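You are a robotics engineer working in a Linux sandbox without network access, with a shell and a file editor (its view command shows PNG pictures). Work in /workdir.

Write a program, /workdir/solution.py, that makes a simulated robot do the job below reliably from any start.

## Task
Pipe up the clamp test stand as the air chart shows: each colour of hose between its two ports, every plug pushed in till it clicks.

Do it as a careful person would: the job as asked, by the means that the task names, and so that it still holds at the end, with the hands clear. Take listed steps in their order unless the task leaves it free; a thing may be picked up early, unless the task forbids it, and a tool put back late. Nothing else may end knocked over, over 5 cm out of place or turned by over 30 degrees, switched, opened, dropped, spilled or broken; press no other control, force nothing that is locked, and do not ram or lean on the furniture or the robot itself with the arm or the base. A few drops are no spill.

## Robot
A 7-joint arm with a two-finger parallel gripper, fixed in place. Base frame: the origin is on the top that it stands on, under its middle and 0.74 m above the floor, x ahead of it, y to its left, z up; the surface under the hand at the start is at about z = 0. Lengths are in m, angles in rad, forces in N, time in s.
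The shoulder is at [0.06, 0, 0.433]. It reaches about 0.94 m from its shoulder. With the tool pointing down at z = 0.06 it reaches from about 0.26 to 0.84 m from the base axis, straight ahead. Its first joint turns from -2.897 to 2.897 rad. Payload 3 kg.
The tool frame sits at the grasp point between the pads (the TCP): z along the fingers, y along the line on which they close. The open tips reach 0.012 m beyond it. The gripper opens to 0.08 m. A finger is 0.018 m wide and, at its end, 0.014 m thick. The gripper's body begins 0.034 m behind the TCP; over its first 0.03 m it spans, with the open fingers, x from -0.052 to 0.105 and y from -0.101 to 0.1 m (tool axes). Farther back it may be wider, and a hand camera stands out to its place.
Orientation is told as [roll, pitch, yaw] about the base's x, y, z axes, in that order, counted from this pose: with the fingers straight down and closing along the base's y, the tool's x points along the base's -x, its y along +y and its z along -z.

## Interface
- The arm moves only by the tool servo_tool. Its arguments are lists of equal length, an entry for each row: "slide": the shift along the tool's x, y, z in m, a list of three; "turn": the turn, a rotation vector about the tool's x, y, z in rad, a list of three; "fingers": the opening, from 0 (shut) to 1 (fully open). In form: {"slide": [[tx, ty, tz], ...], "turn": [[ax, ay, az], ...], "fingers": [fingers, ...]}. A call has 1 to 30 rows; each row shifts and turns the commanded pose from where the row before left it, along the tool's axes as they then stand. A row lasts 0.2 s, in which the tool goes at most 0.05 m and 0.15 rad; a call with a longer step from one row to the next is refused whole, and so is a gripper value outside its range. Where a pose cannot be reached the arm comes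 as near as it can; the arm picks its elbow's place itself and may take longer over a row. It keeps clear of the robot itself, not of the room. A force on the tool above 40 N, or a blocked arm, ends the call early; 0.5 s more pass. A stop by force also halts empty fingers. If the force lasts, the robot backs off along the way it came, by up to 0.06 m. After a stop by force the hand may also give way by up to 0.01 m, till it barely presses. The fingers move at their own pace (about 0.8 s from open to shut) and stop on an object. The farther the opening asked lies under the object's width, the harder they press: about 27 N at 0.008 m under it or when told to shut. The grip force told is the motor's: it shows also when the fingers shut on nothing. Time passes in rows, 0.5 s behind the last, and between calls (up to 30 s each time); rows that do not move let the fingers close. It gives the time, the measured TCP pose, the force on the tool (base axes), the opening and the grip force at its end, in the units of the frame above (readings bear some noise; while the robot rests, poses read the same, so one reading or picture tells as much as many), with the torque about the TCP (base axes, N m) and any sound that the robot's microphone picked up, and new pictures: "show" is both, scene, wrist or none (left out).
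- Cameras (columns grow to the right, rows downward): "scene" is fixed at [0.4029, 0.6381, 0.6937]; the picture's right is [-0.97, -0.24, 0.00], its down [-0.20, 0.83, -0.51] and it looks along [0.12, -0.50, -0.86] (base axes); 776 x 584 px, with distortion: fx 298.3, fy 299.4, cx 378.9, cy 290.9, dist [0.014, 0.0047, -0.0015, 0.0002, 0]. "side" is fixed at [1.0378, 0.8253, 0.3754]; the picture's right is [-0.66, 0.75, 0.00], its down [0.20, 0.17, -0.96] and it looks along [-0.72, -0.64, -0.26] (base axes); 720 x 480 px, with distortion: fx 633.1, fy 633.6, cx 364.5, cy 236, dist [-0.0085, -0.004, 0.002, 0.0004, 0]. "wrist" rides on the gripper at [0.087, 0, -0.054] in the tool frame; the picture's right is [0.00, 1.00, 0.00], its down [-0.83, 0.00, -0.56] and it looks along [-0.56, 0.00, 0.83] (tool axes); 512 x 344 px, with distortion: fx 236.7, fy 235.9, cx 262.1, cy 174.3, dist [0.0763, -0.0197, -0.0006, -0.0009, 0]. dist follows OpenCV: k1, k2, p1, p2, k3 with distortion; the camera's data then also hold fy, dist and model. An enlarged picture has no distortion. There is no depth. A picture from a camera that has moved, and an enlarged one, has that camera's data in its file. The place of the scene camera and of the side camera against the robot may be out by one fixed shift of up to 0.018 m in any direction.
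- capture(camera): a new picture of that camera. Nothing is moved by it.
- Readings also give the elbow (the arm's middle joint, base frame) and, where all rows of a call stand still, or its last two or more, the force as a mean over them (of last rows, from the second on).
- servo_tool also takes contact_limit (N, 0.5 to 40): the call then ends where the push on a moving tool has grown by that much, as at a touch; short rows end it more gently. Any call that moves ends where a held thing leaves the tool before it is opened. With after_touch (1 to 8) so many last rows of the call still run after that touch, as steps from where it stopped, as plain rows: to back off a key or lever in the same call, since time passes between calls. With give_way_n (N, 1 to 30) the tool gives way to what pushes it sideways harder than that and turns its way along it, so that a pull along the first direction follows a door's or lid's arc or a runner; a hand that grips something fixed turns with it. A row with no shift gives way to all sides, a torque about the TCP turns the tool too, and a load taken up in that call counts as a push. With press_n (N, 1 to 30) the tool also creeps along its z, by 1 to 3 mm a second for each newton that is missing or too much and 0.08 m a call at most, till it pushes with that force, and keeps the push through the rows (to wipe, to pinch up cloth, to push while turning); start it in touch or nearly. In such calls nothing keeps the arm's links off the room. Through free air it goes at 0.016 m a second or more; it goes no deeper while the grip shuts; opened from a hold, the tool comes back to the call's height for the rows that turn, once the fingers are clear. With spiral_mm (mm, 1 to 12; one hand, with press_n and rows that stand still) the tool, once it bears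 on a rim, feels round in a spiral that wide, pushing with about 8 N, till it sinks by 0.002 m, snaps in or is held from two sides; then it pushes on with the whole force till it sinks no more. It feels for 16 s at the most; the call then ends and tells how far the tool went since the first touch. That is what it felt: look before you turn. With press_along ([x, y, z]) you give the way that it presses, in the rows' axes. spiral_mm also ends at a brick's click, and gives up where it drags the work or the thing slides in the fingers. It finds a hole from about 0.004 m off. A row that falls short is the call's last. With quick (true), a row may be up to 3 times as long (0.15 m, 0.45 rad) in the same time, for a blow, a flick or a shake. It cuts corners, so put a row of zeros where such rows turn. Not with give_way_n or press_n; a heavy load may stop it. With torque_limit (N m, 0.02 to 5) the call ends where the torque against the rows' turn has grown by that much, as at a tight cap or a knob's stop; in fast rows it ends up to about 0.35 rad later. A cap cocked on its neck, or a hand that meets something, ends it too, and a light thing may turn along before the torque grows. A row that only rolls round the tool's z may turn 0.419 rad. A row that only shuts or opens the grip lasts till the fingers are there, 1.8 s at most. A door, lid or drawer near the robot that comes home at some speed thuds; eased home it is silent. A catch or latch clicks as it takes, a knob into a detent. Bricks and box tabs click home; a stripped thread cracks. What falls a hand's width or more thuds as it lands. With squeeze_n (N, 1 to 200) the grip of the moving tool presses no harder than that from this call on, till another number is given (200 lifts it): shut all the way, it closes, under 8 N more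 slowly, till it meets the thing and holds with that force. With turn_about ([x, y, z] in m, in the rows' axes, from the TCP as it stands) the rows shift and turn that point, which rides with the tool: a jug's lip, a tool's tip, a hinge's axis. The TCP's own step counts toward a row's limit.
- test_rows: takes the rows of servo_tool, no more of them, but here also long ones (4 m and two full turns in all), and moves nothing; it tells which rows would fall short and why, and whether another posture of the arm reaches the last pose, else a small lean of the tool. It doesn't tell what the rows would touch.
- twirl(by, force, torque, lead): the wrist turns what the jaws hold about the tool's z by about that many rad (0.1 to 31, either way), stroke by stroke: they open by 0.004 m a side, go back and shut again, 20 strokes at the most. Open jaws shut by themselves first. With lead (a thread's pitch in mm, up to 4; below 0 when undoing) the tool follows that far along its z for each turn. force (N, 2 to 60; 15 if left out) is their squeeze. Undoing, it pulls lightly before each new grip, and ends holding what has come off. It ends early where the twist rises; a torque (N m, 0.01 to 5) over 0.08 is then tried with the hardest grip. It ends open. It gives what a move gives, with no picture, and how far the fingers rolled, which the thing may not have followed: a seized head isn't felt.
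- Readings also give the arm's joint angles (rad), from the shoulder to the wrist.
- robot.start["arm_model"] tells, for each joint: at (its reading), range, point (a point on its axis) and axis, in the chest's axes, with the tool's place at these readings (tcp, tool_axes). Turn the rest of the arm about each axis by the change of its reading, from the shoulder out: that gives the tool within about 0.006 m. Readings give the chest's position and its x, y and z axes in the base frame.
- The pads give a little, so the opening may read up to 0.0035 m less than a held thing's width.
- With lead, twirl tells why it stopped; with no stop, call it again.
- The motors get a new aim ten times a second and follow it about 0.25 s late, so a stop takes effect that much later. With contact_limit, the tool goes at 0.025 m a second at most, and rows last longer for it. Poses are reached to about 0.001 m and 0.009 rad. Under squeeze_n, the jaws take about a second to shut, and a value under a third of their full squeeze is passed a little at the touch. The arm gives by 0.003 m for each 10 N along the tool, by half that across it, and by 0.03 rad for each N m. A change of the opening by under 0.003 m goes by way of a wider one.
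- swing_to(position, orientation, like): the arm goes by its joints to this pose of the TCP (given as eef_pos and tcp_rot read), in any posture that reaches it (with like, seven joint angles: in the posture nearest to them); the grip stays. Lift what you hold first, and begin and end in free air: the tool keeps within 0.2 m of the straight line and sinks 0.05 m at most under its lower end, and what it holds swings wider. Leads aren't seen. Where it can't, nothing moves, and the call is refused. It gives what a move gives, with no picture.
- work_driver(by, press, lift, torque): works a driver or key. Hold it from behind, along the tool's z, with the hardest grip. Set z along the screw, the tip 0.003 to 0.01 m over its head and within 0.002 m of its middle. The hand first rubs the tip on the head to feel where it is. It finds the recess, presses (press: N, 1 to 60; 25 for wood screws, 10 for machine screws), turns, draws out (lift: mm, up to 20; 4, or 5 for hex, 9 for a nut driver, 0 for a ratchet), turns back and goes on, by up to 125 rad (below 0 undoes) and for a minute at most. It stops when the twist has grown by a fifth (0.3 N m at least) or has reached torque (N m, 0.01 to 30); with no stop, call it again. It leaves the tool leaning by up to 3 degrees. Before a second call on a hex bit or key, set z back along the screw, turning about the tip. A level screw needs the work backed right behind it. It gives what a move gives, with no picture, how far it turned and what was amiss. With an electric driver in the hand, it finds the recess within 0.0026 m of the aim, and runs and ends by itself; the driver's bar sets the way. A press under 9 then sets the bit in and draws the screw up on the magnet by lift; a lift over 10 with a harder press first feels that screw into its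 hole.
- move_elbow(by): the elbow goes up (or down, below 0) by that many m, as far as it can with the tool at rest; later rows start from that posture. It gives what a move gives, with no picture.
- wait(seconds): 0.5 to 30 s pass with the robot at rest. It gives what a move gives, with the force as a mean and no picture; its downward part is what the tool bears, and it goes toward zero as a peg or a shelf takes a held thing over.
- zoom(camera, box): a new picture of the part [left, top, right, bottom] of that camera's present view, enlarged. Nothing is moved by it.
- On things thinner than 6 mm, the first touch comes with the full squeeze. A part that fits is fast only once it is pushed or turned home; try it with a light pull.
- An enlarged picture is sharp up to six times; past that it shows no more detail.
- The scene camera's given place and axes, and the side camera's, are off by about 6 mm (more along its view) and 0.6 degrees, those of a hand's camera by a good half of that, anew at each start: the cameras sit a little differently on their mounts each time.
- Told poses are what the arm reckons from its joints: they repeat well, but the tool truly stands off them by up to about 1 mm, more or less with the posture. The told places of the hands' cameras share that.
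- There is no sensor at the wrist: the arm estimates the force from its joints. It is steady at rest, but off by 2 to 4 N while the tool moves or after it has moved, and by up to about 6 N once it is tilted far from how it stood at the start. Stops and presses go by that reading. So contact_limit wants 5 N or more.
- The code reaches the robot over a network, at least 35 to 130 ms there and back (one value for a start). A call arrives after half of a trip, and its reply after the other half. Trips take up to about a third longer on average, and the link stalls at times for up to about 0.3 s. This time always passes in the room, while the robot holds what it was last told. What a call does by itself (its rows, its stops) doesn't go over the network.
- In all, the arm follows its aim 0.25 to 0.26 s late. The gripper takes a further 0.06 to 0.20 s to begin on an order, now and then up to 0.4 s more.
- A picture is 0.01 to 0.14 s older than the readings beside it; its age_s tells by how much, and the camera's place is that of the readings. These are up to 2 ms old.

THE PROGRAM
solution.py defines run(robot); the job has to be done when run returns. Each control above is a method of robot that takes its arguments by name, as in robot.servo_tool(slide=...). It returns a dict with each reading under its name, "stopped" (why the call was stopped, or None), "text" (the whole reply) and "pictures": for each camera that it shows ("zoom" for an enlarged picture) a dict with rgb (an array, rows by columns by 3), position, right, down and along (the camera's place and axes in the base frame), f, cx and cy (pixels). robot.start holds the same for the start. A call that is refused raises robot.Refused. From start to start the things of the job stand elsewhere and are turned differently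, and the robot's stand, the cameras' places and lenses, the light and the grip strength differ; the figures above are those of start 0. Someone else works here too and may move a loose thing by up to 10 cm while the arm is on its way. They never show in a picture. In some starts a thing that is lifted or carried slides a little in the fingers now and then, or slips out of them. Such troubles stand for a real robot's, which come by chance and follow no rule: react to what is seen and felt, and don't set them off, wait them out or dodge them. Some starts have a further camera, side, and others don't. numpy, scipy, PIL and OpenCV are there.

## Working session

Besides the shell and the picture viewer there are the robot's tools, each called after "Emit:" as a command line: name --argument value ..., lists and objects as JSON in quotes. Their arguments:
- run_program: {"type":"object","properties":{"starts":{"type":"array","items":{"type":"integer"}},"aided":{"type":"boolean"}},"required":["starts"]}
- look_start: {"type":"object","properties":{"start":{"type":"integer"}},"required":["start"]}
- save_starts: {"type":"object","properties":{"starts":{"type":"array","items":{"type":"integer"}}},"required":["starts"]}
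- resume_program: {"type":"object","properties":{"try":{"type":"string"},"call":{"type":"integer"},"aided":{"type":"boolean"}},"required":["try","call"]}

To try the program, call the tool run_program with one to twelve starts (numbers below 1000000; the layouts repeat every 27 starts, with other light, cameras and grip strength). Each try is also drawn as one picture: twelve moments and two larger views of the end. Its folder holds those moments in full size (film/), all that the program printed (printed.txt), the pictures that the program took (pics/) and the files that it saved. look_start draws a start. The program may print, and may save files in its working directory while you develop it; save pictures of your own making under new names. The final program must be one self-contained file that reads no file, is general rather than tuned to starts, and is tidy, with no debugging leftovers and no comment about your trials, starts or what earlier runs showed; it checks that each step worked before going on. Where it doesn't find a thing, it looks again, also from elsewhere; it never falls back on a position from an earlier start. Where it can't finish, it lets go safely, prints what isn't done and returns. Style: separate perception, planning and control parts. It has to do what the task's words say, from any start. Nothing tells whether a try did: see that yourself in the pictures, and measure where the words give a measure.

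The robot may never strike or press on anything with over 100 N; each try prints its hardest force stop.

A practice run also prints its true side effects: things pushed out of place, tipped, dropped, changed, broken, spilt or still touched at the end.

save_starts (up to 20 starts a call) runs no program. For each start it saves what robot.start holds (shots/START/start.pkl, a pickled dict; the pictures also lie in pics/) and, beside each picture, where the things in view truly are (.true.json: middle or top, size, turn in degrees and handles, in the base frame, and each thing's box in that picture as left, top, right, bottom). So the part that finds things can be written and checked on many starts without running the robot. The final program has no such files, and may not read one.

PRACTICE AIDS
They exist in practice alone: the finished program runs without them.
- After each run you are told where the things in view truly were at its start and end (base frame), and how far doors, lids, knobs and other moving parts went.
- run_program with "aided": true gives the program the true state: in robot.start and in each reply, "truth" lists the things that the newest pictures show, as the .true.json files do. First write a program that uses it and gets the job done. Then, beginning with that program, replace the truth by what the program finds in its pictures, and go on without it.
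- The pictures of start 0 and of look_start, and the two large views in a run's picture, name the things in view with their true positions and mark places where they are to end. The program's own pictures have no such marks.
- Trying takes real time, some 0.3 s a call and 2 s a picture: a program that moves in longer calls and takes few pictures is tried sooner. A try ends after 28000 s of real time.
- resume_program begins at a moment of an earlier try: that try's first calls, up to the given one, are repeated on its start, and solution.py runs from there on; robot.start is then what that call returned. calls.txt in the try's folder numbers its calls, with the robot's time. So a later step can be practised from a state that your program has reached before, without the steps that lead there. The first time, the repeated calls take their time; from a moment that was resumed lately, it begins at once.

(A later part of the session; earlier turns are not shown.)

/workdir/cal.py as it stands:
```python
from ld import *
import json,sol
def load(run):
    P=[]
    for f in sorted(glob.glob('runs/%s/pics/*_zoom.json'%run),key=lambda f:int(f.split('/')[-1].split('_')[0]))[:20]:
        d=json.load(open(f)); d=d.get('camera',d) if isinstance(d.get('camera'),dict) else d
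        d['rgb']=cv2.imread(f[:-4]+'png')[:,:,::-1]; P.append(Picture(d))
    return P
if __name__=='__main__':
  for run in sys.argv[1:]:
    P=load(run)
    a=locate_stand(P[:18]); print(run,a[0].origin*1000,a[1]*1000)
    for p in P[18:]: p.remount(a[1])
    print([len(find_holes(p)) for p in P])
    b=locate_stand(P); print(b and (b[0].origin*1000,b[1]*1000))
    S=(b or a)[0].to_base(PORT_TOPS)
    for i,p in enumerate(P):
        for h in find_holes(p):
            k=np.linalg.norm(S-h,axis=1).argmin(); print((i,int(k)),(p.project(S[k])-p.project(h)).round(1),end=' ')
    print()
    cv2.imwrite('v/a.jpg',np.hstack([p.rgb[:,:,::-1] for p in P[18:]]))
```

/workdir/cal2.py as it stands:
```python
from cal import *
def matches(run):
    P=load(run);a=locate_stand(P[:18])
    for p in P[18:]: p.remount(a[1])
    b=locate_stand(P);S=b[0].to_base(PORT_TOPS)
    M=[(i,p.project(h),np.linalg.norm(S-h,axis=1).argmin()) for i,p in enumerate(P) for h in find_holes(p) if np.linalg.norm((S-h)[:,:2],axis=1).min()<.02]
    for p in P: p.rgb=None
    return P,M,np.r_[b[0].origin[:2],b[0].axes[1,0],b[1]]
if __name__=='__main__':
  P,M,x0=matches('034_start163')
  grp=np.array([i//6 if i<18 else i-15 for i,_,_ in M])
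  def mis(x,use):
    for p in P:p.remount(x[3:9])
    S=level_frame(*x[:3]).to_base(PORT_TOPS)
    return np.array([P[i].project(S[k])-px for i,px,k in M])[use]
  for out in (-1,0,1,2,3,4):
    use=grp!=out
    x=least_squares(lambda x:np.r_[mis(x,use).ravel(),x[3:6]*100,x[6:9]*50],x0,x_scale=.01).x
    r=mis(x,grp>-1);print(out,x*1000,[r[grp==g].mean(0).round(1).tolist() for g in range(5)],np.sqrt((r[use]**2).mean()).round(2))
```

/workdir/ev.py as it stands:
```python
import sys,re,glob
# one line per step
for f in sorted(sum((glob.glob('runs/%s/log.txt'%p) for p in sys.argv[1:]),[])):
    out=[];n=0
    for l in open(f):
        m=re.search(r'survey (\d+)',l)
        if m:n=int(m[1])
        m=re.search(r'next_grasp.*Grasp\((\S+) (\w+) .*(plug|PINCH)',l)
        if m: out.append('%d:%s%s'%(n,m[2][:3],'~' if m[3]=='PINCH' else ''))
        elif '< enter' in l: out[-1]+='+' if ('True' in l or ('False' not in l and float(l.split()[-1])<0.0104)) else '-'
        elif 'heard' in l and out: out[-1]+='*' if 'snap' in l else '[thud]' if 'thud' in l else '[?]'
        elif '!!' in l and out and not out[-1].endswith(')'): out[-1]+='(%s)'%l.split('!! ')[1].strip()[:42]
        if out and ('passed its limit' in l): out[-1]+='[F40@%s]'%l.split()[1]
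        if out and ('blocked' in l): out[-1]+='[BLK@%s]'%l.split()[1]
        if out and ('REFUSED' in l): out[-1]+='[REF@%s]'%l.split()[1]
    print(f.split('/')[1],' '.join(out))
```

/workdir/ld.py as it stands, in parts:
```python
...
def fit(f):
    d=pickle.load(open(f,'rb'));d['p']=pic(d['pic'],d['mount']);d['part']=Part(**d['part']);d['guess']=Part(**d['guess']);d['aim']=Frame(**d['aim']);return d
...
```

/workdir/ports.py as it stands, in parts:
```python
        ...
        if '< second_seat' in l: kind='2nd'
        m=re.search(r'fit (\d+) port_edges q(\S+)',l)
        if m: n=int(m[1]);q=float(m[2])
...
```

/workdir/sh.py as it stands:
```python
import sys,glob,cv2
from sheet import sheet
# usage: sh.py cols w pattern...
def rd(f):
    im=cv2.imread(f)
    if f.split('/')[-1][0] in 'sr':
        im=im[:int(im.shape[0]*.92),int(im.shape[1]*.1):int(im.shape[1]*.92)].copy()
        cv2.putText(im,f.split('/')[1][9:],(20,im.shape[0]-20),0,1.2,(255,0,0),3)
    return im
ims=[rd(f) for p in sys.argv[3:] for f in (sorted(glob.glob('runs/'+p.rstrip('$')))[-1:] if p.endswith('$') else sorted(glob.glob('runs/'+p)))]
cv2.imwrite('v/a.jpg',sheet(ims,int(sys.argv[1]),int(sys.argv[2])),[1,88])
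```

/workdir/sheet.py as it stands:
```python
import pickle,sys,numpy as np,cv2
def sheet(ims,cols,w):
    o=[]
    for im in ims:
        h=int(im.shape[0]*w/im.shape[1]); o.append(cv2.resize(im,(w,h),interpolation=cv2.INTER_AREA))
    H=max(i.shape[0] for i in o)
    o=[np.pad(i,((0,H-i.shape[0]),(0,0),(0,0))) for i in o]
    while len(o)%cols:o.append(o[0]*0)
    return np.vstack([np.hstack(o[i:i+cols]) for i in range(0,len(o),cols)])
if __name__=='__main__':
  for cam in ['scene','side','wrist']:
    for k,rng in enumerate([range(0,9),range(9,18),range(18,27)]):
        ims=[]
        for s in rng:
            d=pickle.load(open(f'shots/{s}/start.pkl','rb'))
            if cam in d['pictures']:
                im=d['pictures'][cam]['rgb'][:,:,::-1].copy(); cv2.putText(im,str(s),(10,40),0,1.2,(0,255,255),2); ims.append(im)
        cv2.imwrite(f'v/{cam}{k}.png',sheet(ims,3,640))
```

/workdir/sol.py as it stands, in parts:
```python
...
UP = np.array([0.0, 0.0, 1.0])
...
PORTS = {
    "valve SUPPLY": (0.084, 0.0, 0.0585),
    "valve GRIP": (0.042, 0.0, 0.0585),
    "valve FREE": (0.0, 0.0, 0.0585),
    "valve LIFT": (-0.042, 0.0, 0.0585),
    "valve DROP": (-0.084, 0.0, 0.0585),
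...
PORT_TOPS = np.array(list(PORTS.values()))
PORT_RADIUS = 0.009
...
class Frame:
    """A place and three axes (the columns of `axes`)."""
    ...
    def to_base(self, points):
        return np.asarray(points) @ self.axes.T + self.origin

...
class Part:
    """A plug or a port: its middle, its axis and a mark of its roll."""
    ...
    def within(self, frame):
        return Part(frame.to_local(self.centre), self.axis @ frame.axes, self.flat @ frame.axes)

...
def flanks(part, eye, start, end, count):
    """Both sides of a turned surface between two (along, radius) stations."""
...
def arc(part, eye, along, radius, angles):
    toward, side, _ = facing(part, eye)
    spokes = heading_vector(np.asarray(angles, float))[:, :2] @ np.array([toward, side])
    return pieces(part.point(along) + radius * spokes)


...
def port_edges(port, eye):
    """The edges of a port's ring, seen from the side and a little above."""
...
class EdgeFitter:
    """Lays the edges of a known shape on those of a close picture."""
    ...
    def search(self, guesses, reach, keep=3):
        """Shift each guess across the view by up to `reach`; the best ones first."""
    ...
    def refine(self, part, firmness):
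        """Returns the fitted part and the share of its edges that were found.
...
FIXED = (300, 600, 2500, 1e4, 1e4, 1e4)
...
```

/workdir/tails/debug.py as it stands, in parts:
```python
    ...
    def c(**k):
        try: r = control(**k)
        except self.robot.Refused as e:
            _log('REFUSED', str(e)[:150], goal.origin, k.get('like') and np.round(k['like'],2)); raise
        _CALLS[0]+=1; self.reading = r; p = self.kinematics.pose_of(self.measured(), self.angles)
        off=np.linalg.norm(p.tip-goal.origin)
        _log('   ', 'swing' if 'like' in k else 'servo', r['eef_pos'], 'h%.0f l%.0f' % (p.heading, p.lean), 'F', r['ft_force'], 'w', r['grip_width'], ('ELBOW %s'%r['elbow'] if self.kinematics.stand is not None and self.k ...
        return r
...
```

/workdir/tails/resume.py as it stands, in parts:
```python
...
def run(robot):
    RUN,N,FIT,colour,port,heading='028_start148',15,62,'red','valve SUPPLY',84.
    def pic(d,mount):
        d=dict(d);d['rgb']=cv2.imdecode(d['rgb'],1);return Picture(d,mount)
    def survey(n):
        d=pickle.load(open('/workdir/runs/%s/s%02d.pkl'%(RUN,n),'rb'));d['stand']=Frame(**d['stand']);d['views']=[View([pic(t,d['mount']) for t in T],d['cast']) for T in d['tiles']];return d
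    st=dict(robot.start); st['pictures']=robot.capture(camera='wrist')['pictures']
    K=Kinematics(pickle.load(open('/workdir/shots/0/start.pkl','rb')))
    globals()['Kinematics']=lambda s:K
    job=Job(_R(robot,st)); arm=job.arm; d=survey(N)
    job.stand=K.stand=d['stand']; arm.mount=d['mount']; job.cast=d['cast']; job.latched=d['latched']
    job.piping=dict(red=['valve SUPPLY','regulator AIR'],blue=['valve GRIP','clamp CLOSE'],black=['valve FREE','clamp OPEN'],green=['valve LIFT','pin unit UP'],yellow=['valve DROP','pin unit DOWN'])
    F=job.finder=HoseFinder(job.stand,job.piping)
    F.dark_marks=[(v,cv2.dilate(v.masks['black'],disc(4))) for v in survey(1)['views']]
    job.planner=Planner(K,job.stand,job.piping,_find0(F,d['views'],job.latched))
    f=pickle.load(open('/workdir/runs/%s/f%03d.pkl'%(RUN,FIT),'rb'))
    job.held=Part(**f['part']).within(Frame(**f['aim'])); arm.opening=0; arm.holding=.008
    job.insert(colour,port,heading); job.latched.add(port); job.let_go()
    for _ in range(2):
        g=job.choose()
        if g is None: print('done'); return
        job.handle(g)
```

```bash
cd /workdir && python cal2.py; python ev.py '034*'; grep -E "port_edges|< enter" runs/034_start163/log.txt | sed -E 's/Part\(.*\) moved/moved/; s/ +/ /g' | cut -c1-110 | head -70
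```

```text
-1 [430.08 176.26  -0.55   0.17   3.76  -4.68  -0.05   0.72   1.69] [[-0.2, 1.4], [-0.3, -0.5], [1.1, -0.2], [1.7, -1.4], [-1.4, 1.2]] 1.0
0 [430.6  175.31  10.9    0.83   4.87  -4.75   5.94  -1.71 -10.64] [[-1.5, 5.6], [-0.4, 0.2], [0.9, -0.6], [0.2, -1.0], [-0.1, 0.8]] 0.61
1 [430.3  176.2   -5.36  -0.39   3.09  -3.55  -2.71   3.56   8.68] [[-1.0, 0.5], [-2.1, -1.6], [1.0, -0.6], [1.4, -0.6], [-0.9, 0.7]] 0.97
2 [430.07 175.92 -40.29  -0.01   4.93  -4.8    6.99   0.13  40.87] [[-0.1, 0.4], [0.1, -0.2], [11.2, 7.9], [0.4, 0.1], [-0.4, 0.2]] 0.35
3 [429.65 176.66   0.54  -1.7    5.61  -4.76   4.24   5.86   0.53] [[0.3, 0.4], [0.1, -0.3], [0.1, 0.0], [4.0, -3.9], [-0.4, 0.2]] 0.45
4 [429.75 176.73  -2.66   2.19   1.51  -5.26  -6.85  -3.56   2.41] [[-0.2, 0.1], [-0.1, -0.0], [0.1, 0.1], [0.4, -0.3], [-4.6, 3.5]] 0.36
034_start162 1:bla+* 2:bla+* 3:yel~ 4:yel-+* 5:yel~ 6:yel+* 7:gre+* 8:gre~ 9:gre+* 10:blu~ 11:blu+* 12:blu+* 13:red+* 14:red+*
034_start163 1:bla-(plug_in the plug has moved too far in the ) 2:bla-(sight the plug is not properly in the fing) 3:bla+* 4:bla~ 5:yel~ 6:yel+* 7:yel(take_plug the plug is not properly in the ) 8:yel~ 9:yel+* 10:bla~ 11:bla~ 12:bla~(draw_out it slipped out of the fingers) 13:bla~ 14:bla~ 15:bla~ 16:bla~(take_hose something is in the way of the f) 17:gre+* 18:gre~ 19:gre(take_plug the plug is not properly in the )[F40@c916] 20:bla~ 21:bla~ 22:bla--(sight the plug is not properly in the fing) 23:bla-(sight the plug is not properly in the fing) 24:bla--------(plug_in the plug did not go into valve FRE) 25:bla~ 26:gre~(take_hose the fingers missed the hose) 27:gre~ 28:gre~
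034_start164 1:bla+* 2:bla+* 3:blu++* 4:blu+* 5:red+* 6:red+* 7:yel+* 8:yel~ 9:yel+* 10:gre+* 11:gre~ 12:gre+*
034_start165 1:yel[REF@c83]+* 2:yel~ 3:yel+* 4:gre+* 5:gre+* 6:bla~ 7:bla+* 8:bla--++* 9:blu~ 10:blu+* 11:blu+* 12:red+* 13:red+*
034_start167 1:bla+* 2:bla+* 3:blu+* 4:blu~ 5:blu+* 6:red+* 7:red+* 8:yel~ 9:yel+* 10:yel+* 11:gre+* 12:gre(take_plug there is no room to take the plu) 13:gre~ 14:gre+*
034_start169 1:bla+* 2:bla+* 3:yel+* 4:yel~ 5:yel+* 6:gre+* 7:gre~ 8:gre+* 9:blu+* 10:blu~(take_hose the fingers missed the hose) 11:blu~ 12:blu+* 13:red+* 14:red+*
034_start171 1:bla+* 2:bla+++++* 3:yel-+* 4:yel~ 5:yel+* 6:gre+* 7:gre~ 8:gre+* 9:blu~ 10:blu+* 11:blu+* 12:red+* 13:red~ 14:red-+*
034_start174 1:bla+* 2:bla+* 3:yel~ 4:yel+* 5:yel+* 6:gre+* 7:gre~ 8:gre+* 9:blu~ 10:blu+* 11:blu+* 12:red+* 13:red+*
034_start175 1:bla+* 2:bla~ 3:bla+* 4:yel+* 5:yel~ 6:yel+* 7:gre+* 8:gre~ 9:gre+* 10:blu~ 11:blu+* 12:blu~ 13:blu+* 14:red+* 15:red+*
034_start176 1:bla+* 2:bla+* 3:yel~ 4:yel+* 5:yel+* 6:gre+* 7:gre~ 8:gre+* 9:blu~ 10:blu+* 11:blu+* 12:red(take_plug there is no room to take the plu) 13:red+* 14:red+*
 102.0 c96 fit 6 port_edges q0.50 moved [1.8167 1.8213 3.0631] tool [19.4 4.5 34.3] ang -135.2 0.0
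 105.0 c98 < enter . -> 0.016
 119.3 c107 fit 9 port_edges q0.42 moved [1.8776 1.9832 1.6748] tool [20.7 3.2 35.5] ang -135.4 0.0
 206.7 c167 fit 15 port_edges q0.34 moved [1.8724 2.0038 1.4898] tool [19.6 2.5 37.7] ang -134.4 0.0
 209.9 c169 < enter . -> 0.017
 316.0 c239 fit 23 port_edges q0.38 moved [1.8073 2.0619 1.0235] tool [19.3 3.6 35.8] ang -135.0 0.0
 319.3 c241 < enter . -> 0.009
 509.7 c375 fit 29 port_edges q0.61 moved [ 1.7885 -2.791 1.4993] tool [21.1 5.5 34.3] ang -134.7 -0.0
 513.0 c377 < enter . -> 0.008
 691.5 c516 fit 38 port_edges q0.57 moved [ 1.8917 -2.3556 1.2592] tool [21.9 4.6 36.5] ang -134.9 0.0
 694.8 c518 < enter . -> 0.008
1121.7 c826 fit 44 port_edges q0.53 moved [ 2.0617 -1.9636 1.4305] tool [19.9 4.4 35.5] ang -135.5 0.0
1125.0 c828 < enter . -> 0.008
1400.3 c1034 fit 53 port_edges q0.45 moved [ 3.5182 -0.471 3.3144] tool [19.7 4.7 34.2] ang -136.0 -0.0
1403.2 c1036 < enter . -> 0.016
1420.1 c1045 fit 56 port_edges q0.48 moved [ 3.4803 -0.4806 3.2869] tool [19.9 4.9 36. ] ang -136.1 -0.0
1423.0 c1047 < enter . -> 0.017
1499.1 c1109 fit 64 port_edges q0.44 moved [ 3.5676 -0.545 3.4147] tool [18.9 4.6 34.9] ang -136.0 -0.0
1501.9 c1111 < enter . -> 0.016
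1578.1 c1172 fit 72 port_edges q0.58 moved [ 3.2624 -0.7001 3.2274] tool [19.3 4.7 33.8] ang -135.8 0.0
1580.9 c1174 < enter . -> 0.017
1597.6 c1183 fit 75 port_edges q0.42 moved [ 3.1823 -0.622 3.2736] tool [19.6 4.4 35.1] ang -135.7 -0.0
1600.6 c1185 < enter . -> 0.017
1617.6 c1194 fit 78 port_edges q0.38 moved [ 3.3459 -0.2803 1.631 ] tool [25.9 4.5 30.7] ang -125.8 -0.0
1620.5 c1196 < enter . -> 0.017
1637.4 c1205 fit 81 port_edges q0.50 moved [ 3.0867 -0.0337 2.2358] tool [25.1 5.2 29.8] ang -125.8 0.0
1640.4 c1207 < enter . -> 0.016
1653.8 c1216 fit 84 port_edges q0.26 moved [ 3.0871 -0.0085 2.6028] tool [28.4 5.3 25.7] ang -120.9 0.0
1656.8 c1218 < enter . -> 0.017
1666.2 c1226 fit 87 port_edges q0.31 moved [ 3.1837 -0.1527 2.5163] tool [26.8 4.1 27.8] ang -120.8 -0.0
1669.0 c1228 < enter . -> 0.015
1685.5 c1237 fit 90 port_edges q0.33 moved [ 2.2525 -0.0507 2.4246] tool [28.1 2.6 28.5] ang -120.7 -0.0
1688.6 c1239 < enter . -> 0.017
1700.9 c1248 fit 93 port_edges q0.43 moved [ 3.5058 -0.0727 3.1987] tool [25.7 5.4 26.7] ang -120.6 -0.0
1703.6 c1250 < enter . -> 0.016
```

```bash
cd /workdir && cat > pe.py <<'EOF'
from ld import *
import multiprocessing as mp, re
def one(run):
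    out=[]
    ids=[int(m) for m in re.findall(r'fit (\d+) port_edges',open(run+'/log.txt').read())]
    for i in ids:
        try: d=fit('%s/f%03d.pkl'%(run,i)); e=pickle.load(open('%s/f%03d.pkl'%(run,i-2),'rb'))
        except Exception: continue
        top=d['guess'];F=EdgeFitter(d['p'],port_edges)
        side=np.cross(UP,top.flat)
        a,qa=F.fit([top],.003,FIXED)
        G=[replace(top,centre=top.centre+.002*(u*side+v*UP)) for u in range(-2,3) for v in range(-2,3)]
        C=[F.refine(g,FIXED) for g in F.search(G,.001,5)]
        loc=lambda p:np.array([(p.centre-top.centre)@v for v in (top.flat,side,UP)])*1000
        held=Part(**e['part']).within(Frame(**e['aim']))
        out.append(dict(i=i,old=(loc(a),qa),C=[(loc(p),q) for p,q in C],top=top.centre,held=held.centre*1000,hq=e['q']))
    return run,out
if __name__=='__main__':
    R=sorted(glob.glob('runs/034*')+glob.glob('runs/028*')+glob.glob('runs/024*')+glob.glob('runs/021*'))
    R=[r for r in R if glob.glob(r+'/log.txt')]
    with mp.Pool(2) as p: res=dict(p.map(one,R,1))
    pickle.dump(res,open('pe.pkl','wb'))
EOF
time OMP_NUM_THREADS=1 python pe.py
cat > pe2.py <<'EOF'
from ld import *
res=pickle.load(open('pe.pkl','rb'))
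for run in res:
    if len(sys.argv)>1 and not any(a in run for a in sys.argv[1:]): continue
    print(run)
    for o in res[run]:
        C=sorted(o['C'],key=lambda c:-c[1]); b=C[0]
        alt=[c for c in C if np.linalg.norm(c[0]-b[0])>.6]
        print('  %3d'%o['i'],'old',o['old'][0].round(1),'%.2f'%o['old'][1],'| new',b[0].round(1),'%.2f'%b[1],'| alt',*( [alt[0][0].round(1),'%.2f'%alt[0][1]] if alt else []),'| held y %.1f'%o['held'][1])
EOF
python pe2.py 163 162 171
```

```text
runs/034_start162
    6 old [-0.1 -0.4 -0.1] 0.71 | new [-0.1 -0.4 -0.1] 0.71 | alt [-0.1  0.5 -0.2] 0.45 | held y 0.9
   12 old [ 0.  -0.6  0. ] 0.65 | new [ 0.  -0.6  0. ] 0.65 | alt [-0.2 -0.6 -0.9] 0.52 | held y 0.8
   18 old [ 0.5 -0.4  0.2] 0.73 | new [ 0.5 -0.4  0.2] 0.73 | alt [ 0.3 -0.4 -0.4] 0.51 | held y 0.0
   21 old [ 0.5 -0.5  0.3] 0.74 | new [ 0.5 -0.5  0.3] 0.74 | alt [ 0.5 -0.4  3. ] 0.57 | held y -0.3
   27 old [-0.6 -0.7  1.5] 0.53 | new [-0.3 -0.7 -0. ] 0.57 | alt [-0.  -0.7  1.6] 0.51 | held y 0.8
   33 old [-0.1 -0.5  0.1] 0.71 | new [-0.1 -0.5  0.1] 0.71 | alt [ 0.2 -0.5  1.4] 0.50 | held y 0.3
   39 old [-0.2 -0.8  0.1] 0.50 | new [-0.3 -0.8  1.5] 0.53 | alt [-0.4 -0.8 -0.9] 0.51 | held y 0.4
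   45 old [ 0.2 -0.3  0.1] 0.62 | new [ 0.2 -0.3  0.1] 0.62 | alt [ 0.2 -0.3  2.7] 0.48 | held y -0.1
   51 old [ 0.3 -0.4 -0.1] 0.65 | new [ 0.3 -0.4 -0.1] 0.65 | alt [-0.2 -2.4 -0.1] 0.59 | held y -0.2
   57 old [ 0.1 -0.5 -0.3] 0.59 | new [-0.2 -0.5 -0.3] 0.60 | alt [ 0.1 -0.5  1.4] 0.47 | held y 0.3
   63 old [-0.2 -1.   0. ] 0.54 | new [-0.2 -1.1  4. ] 0.55 | alt [-0.2 -1.   0. ] 0.54 | held y 0.8
runs/034_start163
    6 old [-0.7 -2.5  3.1] 0.50 | new [-0.4 -2.5  3.9] 0.65 | alt [-0.5 -2.5  3.1] 0.49 | held y 0.6
    9 old [-0.7 -2.6  1.7] 0.42 | new [-0.6 -2.6  4.2] 0.62 | alt [-0.4 -2.6  1.7] 0.39 | held y 1.7
   15 old [-0.7 -2.6  1.5] 0.34 | new [-0.6 -2.7  4.1] 0.65 | alt [-0.4 -2.7  1.6] 0.29 | held y 0.3
   23 old [-0.6 -2.7  1. ] 0.38 | new [-0.6 -2.7  3.8] 0.63 | alt [-0.7 -2.7  1.3] 0.39 | held y 1.0
   29 old [ 0.3 -3.3  1.5] 0.61 | new [ 0.6 -3.3  1.6] 0.65 | alt [ 0.1 -3.3 -1.3] 0.33 | held y 1.9
   38 old [ 0.1 -3.   1.3] 0.57 | new [-0.7 -3.2  1.1] 0.61 | alt [ 0.5 -3.   1.3] 0.59 | held y 1.1
   44 old [-0.7 -2.8  1.4] 0.53 | new [-0.7 -2.8  1.4] 0.53 | alt [-0.2 -2.7  3.1] 0.47 | held y 2.3
   53 old [-0.3 -3.5  3.3] 0.45 | new [ 0.3 -3.5  3.5] 0.50 | alt [-0.3 -1.9  3.5] 0.35 | held y 1.3
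   56 old [-0.4 -3.5  3.3] 0.48 | new [ 0.4 -3.5  3.5] 0.55 | alt [ 0.  -3.4  0.3] 0.30 | held y 1.3
   64 old [-0.4 -3.6  3.4] 0.44 | new [ 0.3 -3.5  3.6] 0.52 | alt [-0.2  4.8  4.7] 0.30 | held y 1.5
   72 old [-0.4 -3.3  3.2] 0.58 | new [-0.1 -3.3  3.3] 0.58 | alt [ 0.  -3.3  0.9] 0.41 | held y 1.1
   75 old [-0.3 -3.2  3.3] 0.42 | new [ 0.5 -3.2  3.4] 0.50 | alt [-0.  -0.1  4.8] 0.29 | held y 1.1
   78 old [ 0.1 -3.4  1.6] 0.38 | new [ 0.3 -3.4  3.9] 0.65 | alt [ 0.1 -1.3  3.9] 0.46 | held y 2.1
   81 old [ 0.3 -3.1  2.2] 0.50 | new [ 0.3 -3.1  3.6] 0.52 | alt [ 0.3 -3.1  2.2] 0.51 | held y 2.3
   84 old [ 0.3 -3.1  2.6] 0.26 | new [ 0.  -3.4  4. ] 0.51 | alt [-0.1 -0.7  3.9] 0.37 | held y 0.8
   87 old [ 0.2 -3.2  2.5] 0.31 | new [ 0.2 -1.3  3.9] 0.40 | alt [ 0.2 -3.2  4. ] 0.40 | held y 0.4
   90 old [ 0.2 -2.2  2.4] 0.33 | new [ 0.3 -3.2  4. ] 0.53 | alt [-0.  -1.3  3.9] 0.41 | held y 1.9
   93 old [ 0.3 -3.5  3.2] 0.43 | new [ 0.1 -3.5  4.2] 0.47 | alt [ 0.2 -3.5  3.2] 0.43 | held y 1.3
runs/034_start171
    6 old [ 0.3  0.5 -0.2] 0.73 | new [ 0.3  0.5 -0.2] 0.73 | alt [0.3 0.5 1.4] 0.56 | held y -0.0
   12 old [-0.1 -0.4 -0.2] 0.65 | new [-0.1 -0.4 -0.2] 0.65 | alt [-0.1 -0.5  2.2] 0.52 | held y 0.3
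   15 old [-0.  -0.5 -0.2] 0.66 | new [-0.3 -0.5 -0.3] 0.66 | alt [-0.  -0.6  3.4] 0.46 | held y -0.2
   18 old [-0.  -0.5 -0.1] 0.64 | new [-0.  -0.5 -0.1] 0.64 | alt [-0.4 -0.5  3.3] 0.52 | held y 0.5
   21 old [ 0.1 -0.4 -0.1] 0.55 | new [ 0.1 -0.4 -0.1] 0.55 | alt [-0.2 -0.6  2.9] 0.47 | held y 0.2
   24 old [ 0.2 -0.6 -0.1] 0.67 | new [ 0.2 -0.6 -0.1] 0.67 | alt [ 0.1 -0.6  1.3] 0.55 | held y -0.2
   30 old [ 0.6  0.4 -0.1] 0.71 | new [ 0.6  0.4 -0.1] 0.71 | alt [ 0.3 -1.4 -0.1] 0.58 | held y 0.5
   33 old [ 0.6  0.2 -0.2] 0.63 | new [ 0.6  0.2 -0.2] 0.62 | alt [ 0.2 -0.6 -0.2] 0.56 | held y 0.6
   39 old [ 0.3 -0.6  0.1] 0.57 | new [-0.5 -0.9 -0.1] 0.53 | alt [-0.4 -0.9  1.3] 0.43 | held y 0.4
   45 old [ 0.4 -0.1 -0.4] 0.56 | new [ 0.4 -0.1 -0.4] 0.55 | alt [ 0.4 -0.1 -2.9] 0.46 | held y 0.1
   51 old [-0.1 -0.5 -0. ] 0.53 | new [-0.3 -0.5  1.5] 0.60 | alt [-0.1 -0.5 -0. ] 0.55 | held y -0.1
   57 old [-0.2 -0.8  0.2] 0.62 | new [-0.2 -0.8  0.2] 0.62 | alt [ 0.  -0.8  3.6] 0.53 | held y 0.8
   63 old [ 0.2 -0.4  0. ] 0.53 | new [ 0.1 -0.4  1.3] 0.57 | alt [ 0.2 -0.4  0. ] 0.53 | held y -0.1
   69 old [-0.1  0.3 -0.3] 0.66 | new [-0.3  0.3 -0.4] 0.67 | alt [ 0.  -1.9 -0.2] 0.43 | held y 0.2
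   75 old [-0.1  1.4  0.1] 0.48 | new [ 0.1 -0.7  0.2] 0.61 | alt [-0.1  1.4  0.1] 0.48 | held y -0.0
   78 old [ 0.1 -0.9  0.1] 0.59 | new [ 0.1 -0.9  0.1] 0.59 | alt [ 0.2 -0.9  1.5] 0.50 | held y 0.3
real	0m29.199s
user	0m54.233s
sys	0m2.213s
```

Emit:
save_starts --starts '[163,162,171]'

```text
shots/163: start.pkl, pics/000_scene.true.json, pics/000_wrist.true.json, pics/000_side.true.json
shots/162: start.pkl, pics/000_scene.true.json, pics/000_wrist.true.json, pics/000_side.true.json
shots/171: start.pkl, pics/000_scene.true.json, pics/000_wrist.true.json, pics/000_side.true.json
```

```bash
cd /workdir && ls shots/163 shots/163/pics; python - <<'EOF'
import json,glob
for s in (163,162,171):
    t=json.load(open(glob.glob('shots/%d/pics/*scene.true.json'%s)[0]))
    t=t if isinstance(t,list) else t.get('things',t)
    for x in t:
        if 'port' in x['name'] or 'stand' in x['name']: print(s,{k:v for k,v in x.items() if k!='box'})
EOF
head -40 runs/034_start163/log.txt | cut -c1-150
```

```text
shots/163:
pics
start.pkl

shots/163/pics:
000_scene.json
000_scene.png
000_scene.true.json
000_side.json
000_side.png
000_side.true.json
000_wrist.json
000_wrist.png
000_wrist.true.json
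   1.3 c1     swing [0.397, 0.1217, 0.3395] h180 l20 F [1.9, -0.1, -0.2] w 0.08   
   2.1 c2     servo [0.3973, 0.1214, 0.3396] h180 l20 F [2.2, 0.6, -0.3] w 0.08   
   4.8 c9     swing [0.4542, 0.2071, 0.3282] h270 l32 F [-0.1, -2.4, -0.6] w 0.08   
   5.6 c10     servo [0.4542, 0.2068, 0.3283] h270 l32 F [-0.2, -1.9, -0.4] w 0.08   
   9.9 c17     swing [0.5563, 0.1022, 0.3353] h360 l24 F [0.5, -0.9, 0.6] w 0.08   
  10.7 c18     servo [0.5563, 0.1023, 0.3352] h360 l24 F [0.6, -1.0, 0.7] w 0.08   
  13.1 c25     swing [0.5567, 0.1018, 0.2406] h355 l21 F [1.3, -1.8, 0.9] w 0.08   
  17.4 c26     swing [0.4594, 0.1969, 0.2401] h192 l14 F [1.6, -0.8, 0.5] w 0.08   
  18.6 c27     swing [0.4599, 0.1966, 0.145] h180 l15 F [0.9, 0.8, 1.3] w 0.08   
  19.4 c28     servo [0.4598, 0.1967, 0.1452] h180 l15 F [1.0, 0.6, 1.2] w 0.08   
  20.8 c30     swing [0.4593, 0.1971, 0.2403] h190 l14 F [1.6, 0.8, -1.0] w 0.08   
  22.5 c31     swing [0.4398, 0.1969, 0.2394] h249 l-0 F [2.5, -0.4, -0.3] w 0.08   
  24.7 c32     swing [0.4194, 0.197, 0.2392] h341 l20 F [0.7, -1.5, 1.6] w 0.08   
  26.1 c33     swing [0.4198, 0.1964, 0.1449] h360 l15 F [0.7, -1.1, 1.4] w 0.08   
  26.9 c34     servo [0.4198, 0.1971, 0.1456] h360 l15 F [0.3, -1.3, 0.7] w 0.08   
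  29.4 c36     servo [0.4185, 0.1968, 0.2451] h360 l15 F [0.4, -0.5, 0.0] w 0.08   
  31.4 c37     swing [0.4239, 0.2193, 0.255] h317 l35 F [1.2, -2.9, -1.5] w 0.08   
  33.4 c38     swing [0.4306, 0.2424, 0.2641] h270 l78 F [0.5, -1.5, -1.1] w 0.08   
  34.2 c39     servo [0.4305, 0.2422, 0.2638] h270 l78 F [0.5, -1.2, -0.4] w 0.08   
  36.3 c46     servo [0.4306, 0.2422, 0.2639] h270 l78 F [0.5, -1.2, -0.8] w 0.08   
  38.6 c47     swing [0.3603, 0.2672, 0.4373] h270 l22 F [2.2, -0.5, -1.9] w 0.08   
  39.4 c48     servo [0.3601, 0.2676, 0.4372] h270 l22 F [2.4, 0.4, -1.4] w 0.08   
  42.7 c55     swing [0.5393, 0.2672, 0.4372] h270 l22 F [1.8, 0.0, -0.7] w 0.08   
  44.2 c56     servo [0.54, 0.2664, 0.4371] h270 l22 F [1.6, 0.1, -0.5] w 0.08   
  46.9 c63     swing [0.4303, 0.4193, 0.4228] h270 l40 F [1.9, -1.7, -0.3] w 0.08   
  47.7 c64     servo [0.4304, 0.4192, 0.4227] h270 l40 F [1.6, -1.9, 0.3] w 0.08   
  47.7 c70 survey 1 red 258   [0.57  0.314 0.007] h3 t0 [0.129 0.305 0.007] h180 t0
  47.7 c70 survey 1 blue 297   [0.538 0.252 0.007] h-3 t0 [0.095 0.268 0.007] h180 t0
  47.7 c70 survey 1 black 274  {'green'} [0.733 0.324 0.007] h-12 t0 [0.298 0.413 0.007] h168 t0
  47.7 c70 survey 1 green 296   [0.541 0.381 0.007] h6 t0 [0.1   0.36  0.007] h-177 t0
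  47.7 c70 survey 1 yellow 239   [0.727 0.261 0.007] h-3 t0 [0.283 0.281 0.007] h180 t0
  47.7 c70 < next_grasp . -> Grasp(12.0 black Pose([0.7252 0.3262 0.016 ] h348 l45.0) plug tail 0.00)
  47.7 c70 > take_plug
  52.0 c71     servo [0.4304, 0.4192, 0.4227] h270 l40 F [1.4, -2.0, -0.1] w 0.05   
  54.6 c72     swing [0.7257, 0.3259, 0.2396] h334 l45 F [0.5, -0.8, 1.3] w 0.05   
  56.0 c73     swing [0.7253, 0.3268, 0.0565] h348 l45 F [0.7, -3.3, 1.4] w 0.05   
  56.9 c74     servo [0.7253, 0.3263, 0.0562] h348 l45 F [0.1, -3.0, 1.5] w 0.05   
  56.9 c75 fit 1 plug_edges q0.71 Part([0.7291 0.3248 0.0065] [ 0.979 -0.198  0.042]) moved [-4.0183  0.3411 -0.498 ] tool [-32.2   0.5  37.8] ang 47.
  58.5 c76     servo [0.7205, 0.3265, 0.0362] h348 l47 F [-0.7, -2.5, 1.1] w 0.026   
  61.1 c77     servo [0.7205, 0.3261, 0.0148] h348 l47 F [0.6, -1.7, 1.9] w 0.026   
```

```bash
cd /workdir && python - <<'EOF'
import json,glob
t=json.load(open('shots/163/pics/000_scene.true.json'))
print(type(t), t.keys() if isinstance(t,dict) else '')
for x in (t if isinstance(t,list) else sum([v for v in t.values() if isinstance(v,list)],[])):
    print(str(x)[:220])
EOF
```

```text
<class 'dict'> dict_keys(['time_s', 'things'])
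{'name': 'green air hose', 'centre': [0.321, 0.373, 0.004], 'corners': [[0.521, 0.38, 0.007], [0.121, 0.362, 0.007], [0.121, 0.362, 0.007], [0.521, 0.38, 0.007]], 'top_z': 0.008, 'box': [273, 339, 411, 479]}
{'name': 'green air plug', 'centre': [0.541, 0.381, 0.007], 'size': [0.014, 0.016, 0.045], 'yaw': -88.0, 'tilt': 90, 'foot_top_z': [-0.004, 0.018], 'box': [263, 328, 276, 341]}
{'name': 'green air plug', 'centre': [0.1, 0.361, 0.007], 'size': [0.014, 0.016, 0.045], 'yaw': -87.0, 'tilt': 90, 'foot_top_z': [-0.003, 0.017], 'box': [409, 477, 435, 504]}
{'name': 'black air hose', 'centre': [0.515, 0.373, 0.003], 'corners': [[0.318, 0.409, 0.007], [0.318, 0.409, 0.007], [0.711, 0.331, 0.007], [0.711, 0.331, 0.007]], 'top_z': 0.007, 'box': [253, 287, 315, 411]}
{'name': 'black air plug', 'centre': [0.731, 0.327, 0.007], 'size': [0.014, 0.016, 0.045], 'yaw': -102.0, 'tilt': 90, 'foot_top_z': [-0.003, 0.017], 'box': [248, 277, 256, 289]}
{'name': 'black air plug', 'centre': [0.298, 0.413, 0.007], 'size': [0.014, 0.016, 0.045], 'yaw': -101.0, 'tilt': 90, 'foot_top_z': [-0.003, 0.017], 'box': [311, 409, 326, 433]}
{'name': 'red air hose', 'centre': [0.349, 0.308, 0.004], 'corners': [[0.549, 0.315, 0.007], [0.149, 0.306, 0.007], [0.149, 0.306, 0.007], [0.549, 0.315, 0.007]], 'top_z': 0.007, 'box': [291, 317, 420, 440]}
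{'name': 'red air plug', 'centre': [0.57, 0.316, 0.007], 'size': [0.014, 0.016, 0.045], 'yaw': -88.0, 'tilt': 90, 'foot_top_z': [-0.003, 0.017], 'box': [281, 307, 294, 320]}
{'name': 'red air plug', 'centre': [0.129, 0.306, 0.007], 'size': [0.014, 0.016, 0.045], 'yaw': -89.0, 'tilt': 90, 'foot_top_z': [-0.003, 0.017], 'box': [418, 437, 442, 461]}
{'name': 'yellow air hose', 'centre': [0.504, 0.276, 0.004], 'corners': [[0.304, 0.281, 0.007], [0.304, 0.281, 0.007], [0.704, 0.264, 0.007], [0.704, 0.264, 0.007]], 'top_z': 0.007, 'box': [277, 276, 370, 373]}
{'name': 'yellow air plug', 'centre': [0.724, 0.263, 0.007], 'size': [0.014, 0.016, 0.045], 'yaw': -93.0, 'tilt': 90, 'foot_top_z': [-0.003, 0.017], 'box': [270, 268, 279, 279]}
{'name': 'yellow air plug', 'centre': [0.283, 0.282, 0.007], 'size': [0.014, 0.016, 0.045], 'yaw': -92.0, 'tilt': 90, 'foot_top_z': [-0.003, 0.017], 'box': [369, 371, 385, 389]}
{'name': 'blue air hose', 'centre': [0.318, 0.258, 0.004], 'corners': [[0.118, 0.268, 0.007], [0.118, 0.268, 0.007], [0.518, 0.254, 0.007], [0.518, 0.254, 0.007]], 'top_z': 0.007, 'box': [320, 311, 448, 437]}
{'name': 'blue air plug', 'centre': [0.538, 0.253, 0.007], 'size': [0.014, 0.016, 0.045], 'yaw': -92.0, 'tilt': 90, 'foot_top_z': [-0.003, 0.017], 'box': [310, 300, 322, 313]}
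{'name': 'blue air plug', 'centre': [0.097, 0.269, 0.007], 'size': [0.014, 0.016, 0.045], 'yaw': -92.0, 'tilt': 90, 'foot_top_z': [-0.003, 0.017], 'box': [447, 435, 470, 459]}
{'name': 'air chart', 'centre': [0.438, -0.073, 0.133], 'size': [0.42, 0.193, 0.265], 'yaw': 178.0, 'tilt': 0, 'foot_top_z': [0.0, 0.265], 'box': [357, 147, 544, 328]}
```

```bash
cd /workdir && ls runs/034_start163 | grep -v -E '^(f|s|r)[0-9]+\.' ; python - <<'EOF'
from ld import *
for r in sorted(glob.glob('runs/034*')+glob.glob('runs/028*')):
    d=pickle.load(open(r+'/s01.pkl','rb')); print(r,d['mount']*1000,d['stand']['origin']*1000,np.degrees(d['stand']['axes'][1,0]).round(2))
d=pickle.load(open('runs/034_start163/s01.pkl','rb'))
print(dict(zip(PORTS,(Frame(**d['stand']).to_base(PORT_TOPS)*1000).round(1).tolist())))
EOF
python sh.py 4 480 034_start163/f006.jpg 034_start163/f029.jpg 034_start163/f053.jpg 034_start163/f072.jpg 034_start163/f004.jpg 034_start163/f027.jpg 034_start163/f051.jpg 034_start163/f070.jpg
```

```text
calls.txt
film
film.png
log.txt
pics
printed.txt
solution.py
runs/028_start139 [-2.88  1.17 -1.35  0.49  0.54  2.83] [480.03 176.92   0.  ] 0.1
runs/028_start141 [-0.83 -2.4  -0.12 -2.92 -2.1   1.91] [479.72 127.47   0.  ] -0.01
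runs/028_start143 [-1.26 -1.68 -2.55 -2.39  2.17 -0.14] [479.11 176.41   0.  ] -0.17
runs/028_start145 [ 1.96  0.62 -3.75  3.74  8.21 -0.78] [479.93 177.73   0.  ] 0.04
runs/028_start146 [-0.84 -0.64  5.76 -1.23 -0.98  0.96] [479.85 127.38   0.  ] -0.1
runs/028_start148 [1.57 3.9  1.03 1.07 3.38 2.22] [429.9  177.37   0.  ] 0.06
runs/028_start151 [ 2.22  1.23  6.06 -2.92  2.14  4.78] [480.24 126.85   0.  ] 0.05
runs/028_start155 [ 1.93  1.11 -2.66  2.11  7.72 -0.33] [429.4  175.97   0.  ] -0.1
runs/028_start156 [-1.46  0.45 -1.49 -3.55 -9.66  2.01] [479.68 127.37   0.  ] 0.02
runs/034_start162 [2.45 0.57 6.32 4.3  3.71 1.68] [429.5  127.18   0.  ] 0.03
runs/034_start163 [ 2.15  5.17 -4.87  2.92 -3.51  2.98] [429.79 176.79   0.  ] -0.18
runs/034_start164 [ 0.89 -0.27 -0.08  3.82  1.96  0.9 ] [479.83 126.52   0.  ] -0.11
runs/034_start165 [ 0.91  1.87  1.45 -4.96  4.55 -4.9 ] [431.1  127.52   0.  ] 0.1
runs/034_start167 [ 1.49  1.95 -2.9   2.21 -2.04 -2.81] [479.9  176.43   0.  ] -0.1
runs/034_start169 [ 2.04 -1.03  2.11 -2.19  2.39  4.17] [480.83 127.51   0.  ] -0.09
runs/034_start171 [-1.13 -0.06  7.62  8.12 -0.77 -5.85] [479.22 126.87   0.  ] 0.22
runs/034_start174 [  3.54   0.53  -1.09   7.12   2.18 -13.82] [431.04 177.19   0.  ] 0.29
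runs/034_start175 [ 0.17 -0.2   1.3   2.06 -2.99 -2.52] [429.51 177.3    0.  ] -0.01
runs/034_start176 [ 1.29  3.72 -3.14 -1.91 -2.56 -1.46] [430.33 176.93   0.  ] 0.03
{'valve SUPPLY': [513.8, 176.5, 58.5], 'valve GRIP': [471.8, 176.7, 58.5], 'valve FREE': [429.8, 176.8, 58.5], 'valve LIFT': [387.8, 176.9, 58.5], 'valve DROP': [345.8, 177.1, 58.5], 'regulator AIR': [641.8, 182.1, 58.5], 'clamp CLOSE': [572.5, 90.3, 70.5], 'clamp OPEN': [661.5, 90.1, 70.5], 'pin unit UP': [276.6, 116.3, 70.5], 'pin unit DOWN': [187.6, 116.6, 70.5]}
```

View /workdir/v/a.jpg

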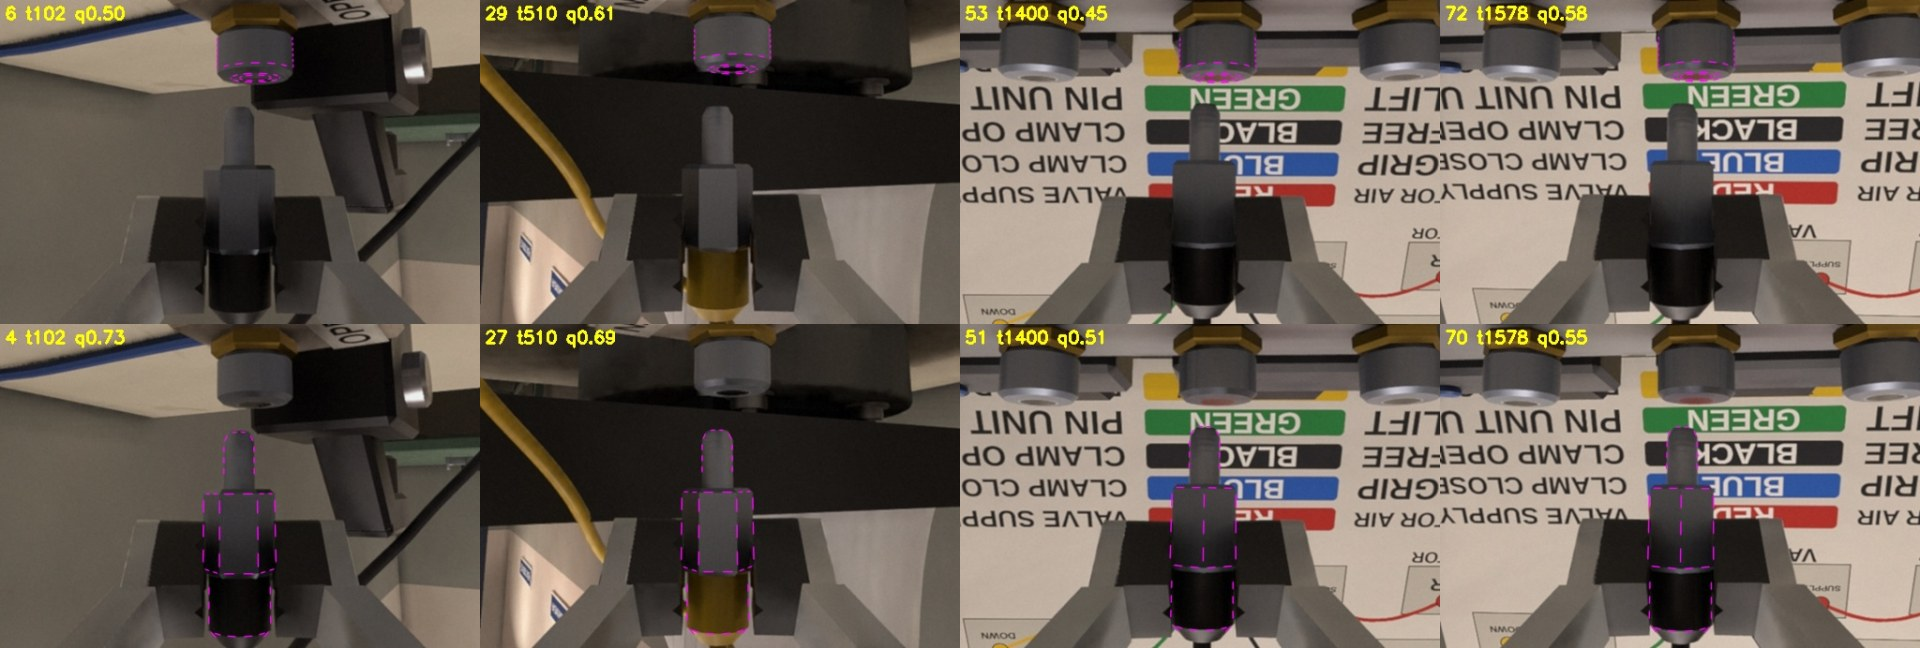

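```bash
cd /workdir && cat > pe3.py <<'EOF'
from ld import *
import multiprocessing as mp, re
def v1(port,eye): return port_edges(port,eye)
def v2(port,eye): return np.concatenate([port_edges(port,eye)]+flanks(port,eye,(-0.0018,PORT_RADIUS),(0,0.0061),2))
def v3(port,eye): return np.concatenate([v2(port,eye),arc(port,eye,-0.0112,PORT_RADIUS,np.linspace(-60,60,6))])
def v4(port,eye): return np.concatenate([v2(port,eye),arc(port,eye,-0.012,PORT_RADIUS,np.linspace(-60,60,6))])
V=dict(v1=v1,v2=v2,v3=v3,v4=v4)
def one(run):
    out=[]
    ids=[int(m) for m in re.findall(r'fit (\d+) port_edges',open(run+'/log.txt').read())]
    for i in ids:
        try: d=fit('%s/f%03d.pkl'%(run,i))
        except Exception: continue
        top=d['guess'];side=np.cross(UP,top.flat)
        G=[replace(top,centre=top.centre+.002*(u*side+v*UP)) for u in range(-2,3) for v in range(-2,3)]
        loc=lambda p:np.array([(p.centre-top.centre)@v for v in (top.flat,side,UP)])*1000
        o=dict(i=i,old=(loc(d['part']),d['q']))
        for n,e in V.items():
            F=EdgeFitter(d['p'],e)
            o[n]=[(loc(p),q) for p,q in [F.refine(g,FIXED) for g in F.search(G,.001,6)]]
        out.append(o)
    return run,out
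if __name__=='__main__':
    R=sorted(glob.glob('runs/034*')+glob.glob('runs/028*')+glob.glob('runs/024*')+glob.glob('runs/021*'))
    R=[r for r in R if glob.glob(r+'/log.txt')]
    with mp.Pool(2) as p: res=dict(p.map(one,R,1))
    pickle.dump(res,open('pe3.pkl','wb'))
EOF
time OMP_NUM_THREADS=1 python pe3.py
cat > pe4.py <<'EOF'
from ld import *
res=pickle.load(open('pe3.pkl','rb'))
def pick(C,a,b,keep):
    c=max(C[:keep],key=lambda c:c[1]-a*abs(c[0][2])-b*abs(c[0][1])); return c
T={}
for run,L in res.items():
    if L: T[run]=np.median([pick(o['v1'],.02,.01,6)[0] for o in L],0)
def stat(f,show=False):
    E=[]
    for run,L in res.items():
        for o in L:
            c=f(o); e=c[0]-T[run]
            if '163' in run and o['i'] in (29,38,44): e[2]+=2.5
            E.append(e)
            if show and (abs(e[1])>1.3 or abs(e[2])>1.9): print(run,o['i'],c[0].round(1),round(c[1],2),T[run].round(1))
    E=np.abs(E); return len(E),'lat>1.3',(E[:,1]>1.3).sum(),'dz>.8',(E[:,2]>.8).sum(),'dz>1.9',(E[:,2]>1.9).sum()
gate=lambda c:c if c[1]>.35 else (np.zeros(3),c[1])
print('old',*stat(lambda o:o['old'] if o['old'][1]>.35 and abs(o['old'][0][2])<1.5 else (np.zeros(3),0)))
for v in ('v1','v2','v3','v4'):
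  for keep in (3,6):
    for a,b in ((0,0),(.02,.02),(.035,.02),(.035,.035),(.05,.03)):
        print(v,keep,a,b,*stat(lambda o:gate(pick(o[v],a,b,keep))))
EOF
python pe4.py
```

```text
old 524 lat>1.3 22 dz>.8 50 dz>1.9 15
v1 3 0 0 524 lat>1.3 8 dz>.8 47 dz>1.9 13
v1 3 0.02 0.02 524 lat>1.3 4 dz>.8 38 dz>1.9 4
v1 3 0.035 0.02 524 lat>1.3 4 dz>.8 31 dz>1.9 2
v1 3 0.035 0.035 524 lat>1.3 4 dz>.8 31 dz>1.9 2
v1 3 0.05 0.03 524 lat>1.3 4 dz>.8 25 dz>1.9 2
v1 6 0 0 524 lat>1.3 6 dz>.8 48 dz>1.9 15
v1 6 0.02 0.02 524 lat>1.3 5 dz>.8 33 dz>1.9 4
v1 6 0.035 0.02 524 lat>1.3 5 dz>.8 25 dz>1.9 2
v1 6 0.035 0.035 524 lat>1.3 4 dz>.8 25 dz>1.9 2
v1 6 0.05 0.03 524 lat>1.3 4 dz>.8 18 dz>1.9 1
v2 3 0 0 524 lat>1.3 7 dz>.8 53 dz>1.9 8
v2 3 0.02 0.02 524 lat>1.3 4 dz>.8 37 dz>1.9 3
v2 3 0.035 0.02 524 lat>1.3 4 dz>.8 27 dz>1.9 2
v2 3 0.035 0.035 524 lat>1.3 4 dz>.8 27 dz>1.9 2
v2 3 0.05 0.03 524 lat>1.3 4 dz>.8 20 dz>1.9 1
v2 6 0 0 524 lat>1.3 11 dz>.8 58 dz>1.9 17
v2 6 0.02 0.02 524 lat>1.3 6 dz>.8 36 dz>1.9 6
v2 6 0.035 0.02 524 lat>1.3 6 dz>.8 23 dz>1.9 3
v2 6 0.035 0.035 524 lat>1.3 7 dz>.8 22 dz>1.9 3
v2 6 0.05 0.03 524 lat>1.3 6 dz>.8 16 dz>1.9 0
v3 3 0 0 524 lat>1.3 7 dz>.8 26 dz>1.9 1
v3 3 0.02 0.02 524 lat>1.3 6 dz>.8 23 dz>1.9 1
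v3 3 0.035 0.02 524 lat>1.3 6 dz>.8 20 dz>1.9 1
v3 3 0.035 0.035 524 lat>1.3 4 dz>.8 20 dz>1.9 1
v3 3 0.05 0.03 524 lat>1.3 4 dz>.8 19 dz>1.9 1
v3 6 0 0 524 lat>1.3 8 dz>.8 30 dz>1.9 2
v3 6 0.02 0.02 524 lat>1.3 7 dz>.8 28 dz>1.9 1
v3 6 0.035 0.02 524 lat>1.3 8 dz>.8 24 dz>1.9 1
v3 6 0.035 0.035 524 lat>1.3 7 dz>.8 24 dz>1.9 2
v3 6 0.05 0.03 524 lat>1.3 6 dz>.8 22 dz>1.9 3
v4 3 0 0 524 lat>1.3 9 dz>.8 193 dz>1.9 12
v4 3 0.02 0.02 524 lat>1.3 5 dz>.8 150 dz>1.9 3
v4 3 0.035 0.02 524 lat>1.3 5 dz>.8 128 dz>1.9 2
v4 3 0.035 0.035 524 lat>1.3 4 dz>.8 127 dz>1.9 2
v4 3 0.05 0.03 524 lat>1.3 4 dz>.8 107 dz>1.9 2
v4 6 0 0 524 lat>1.3 9 dz>.8 204 dz>1.9 12
v4 6 0.02 0.02 524 lat>1.3 6 dz>.8 160 dz>1.9 4
v4 6 0.035 0.02 524 lat>1.3 6 dz>.8 131 dz>1.9 3
v4 6 0.035 0.035 524 lat>1.3 7 dz>.8 132 dz>1.9 4
v4 6 0.05 0.03 524 lat>1.3 6 dz>.8 109 dz>1.9 4
real	1m30.896s
user	2m50.846s
sys	0m5.296s
```

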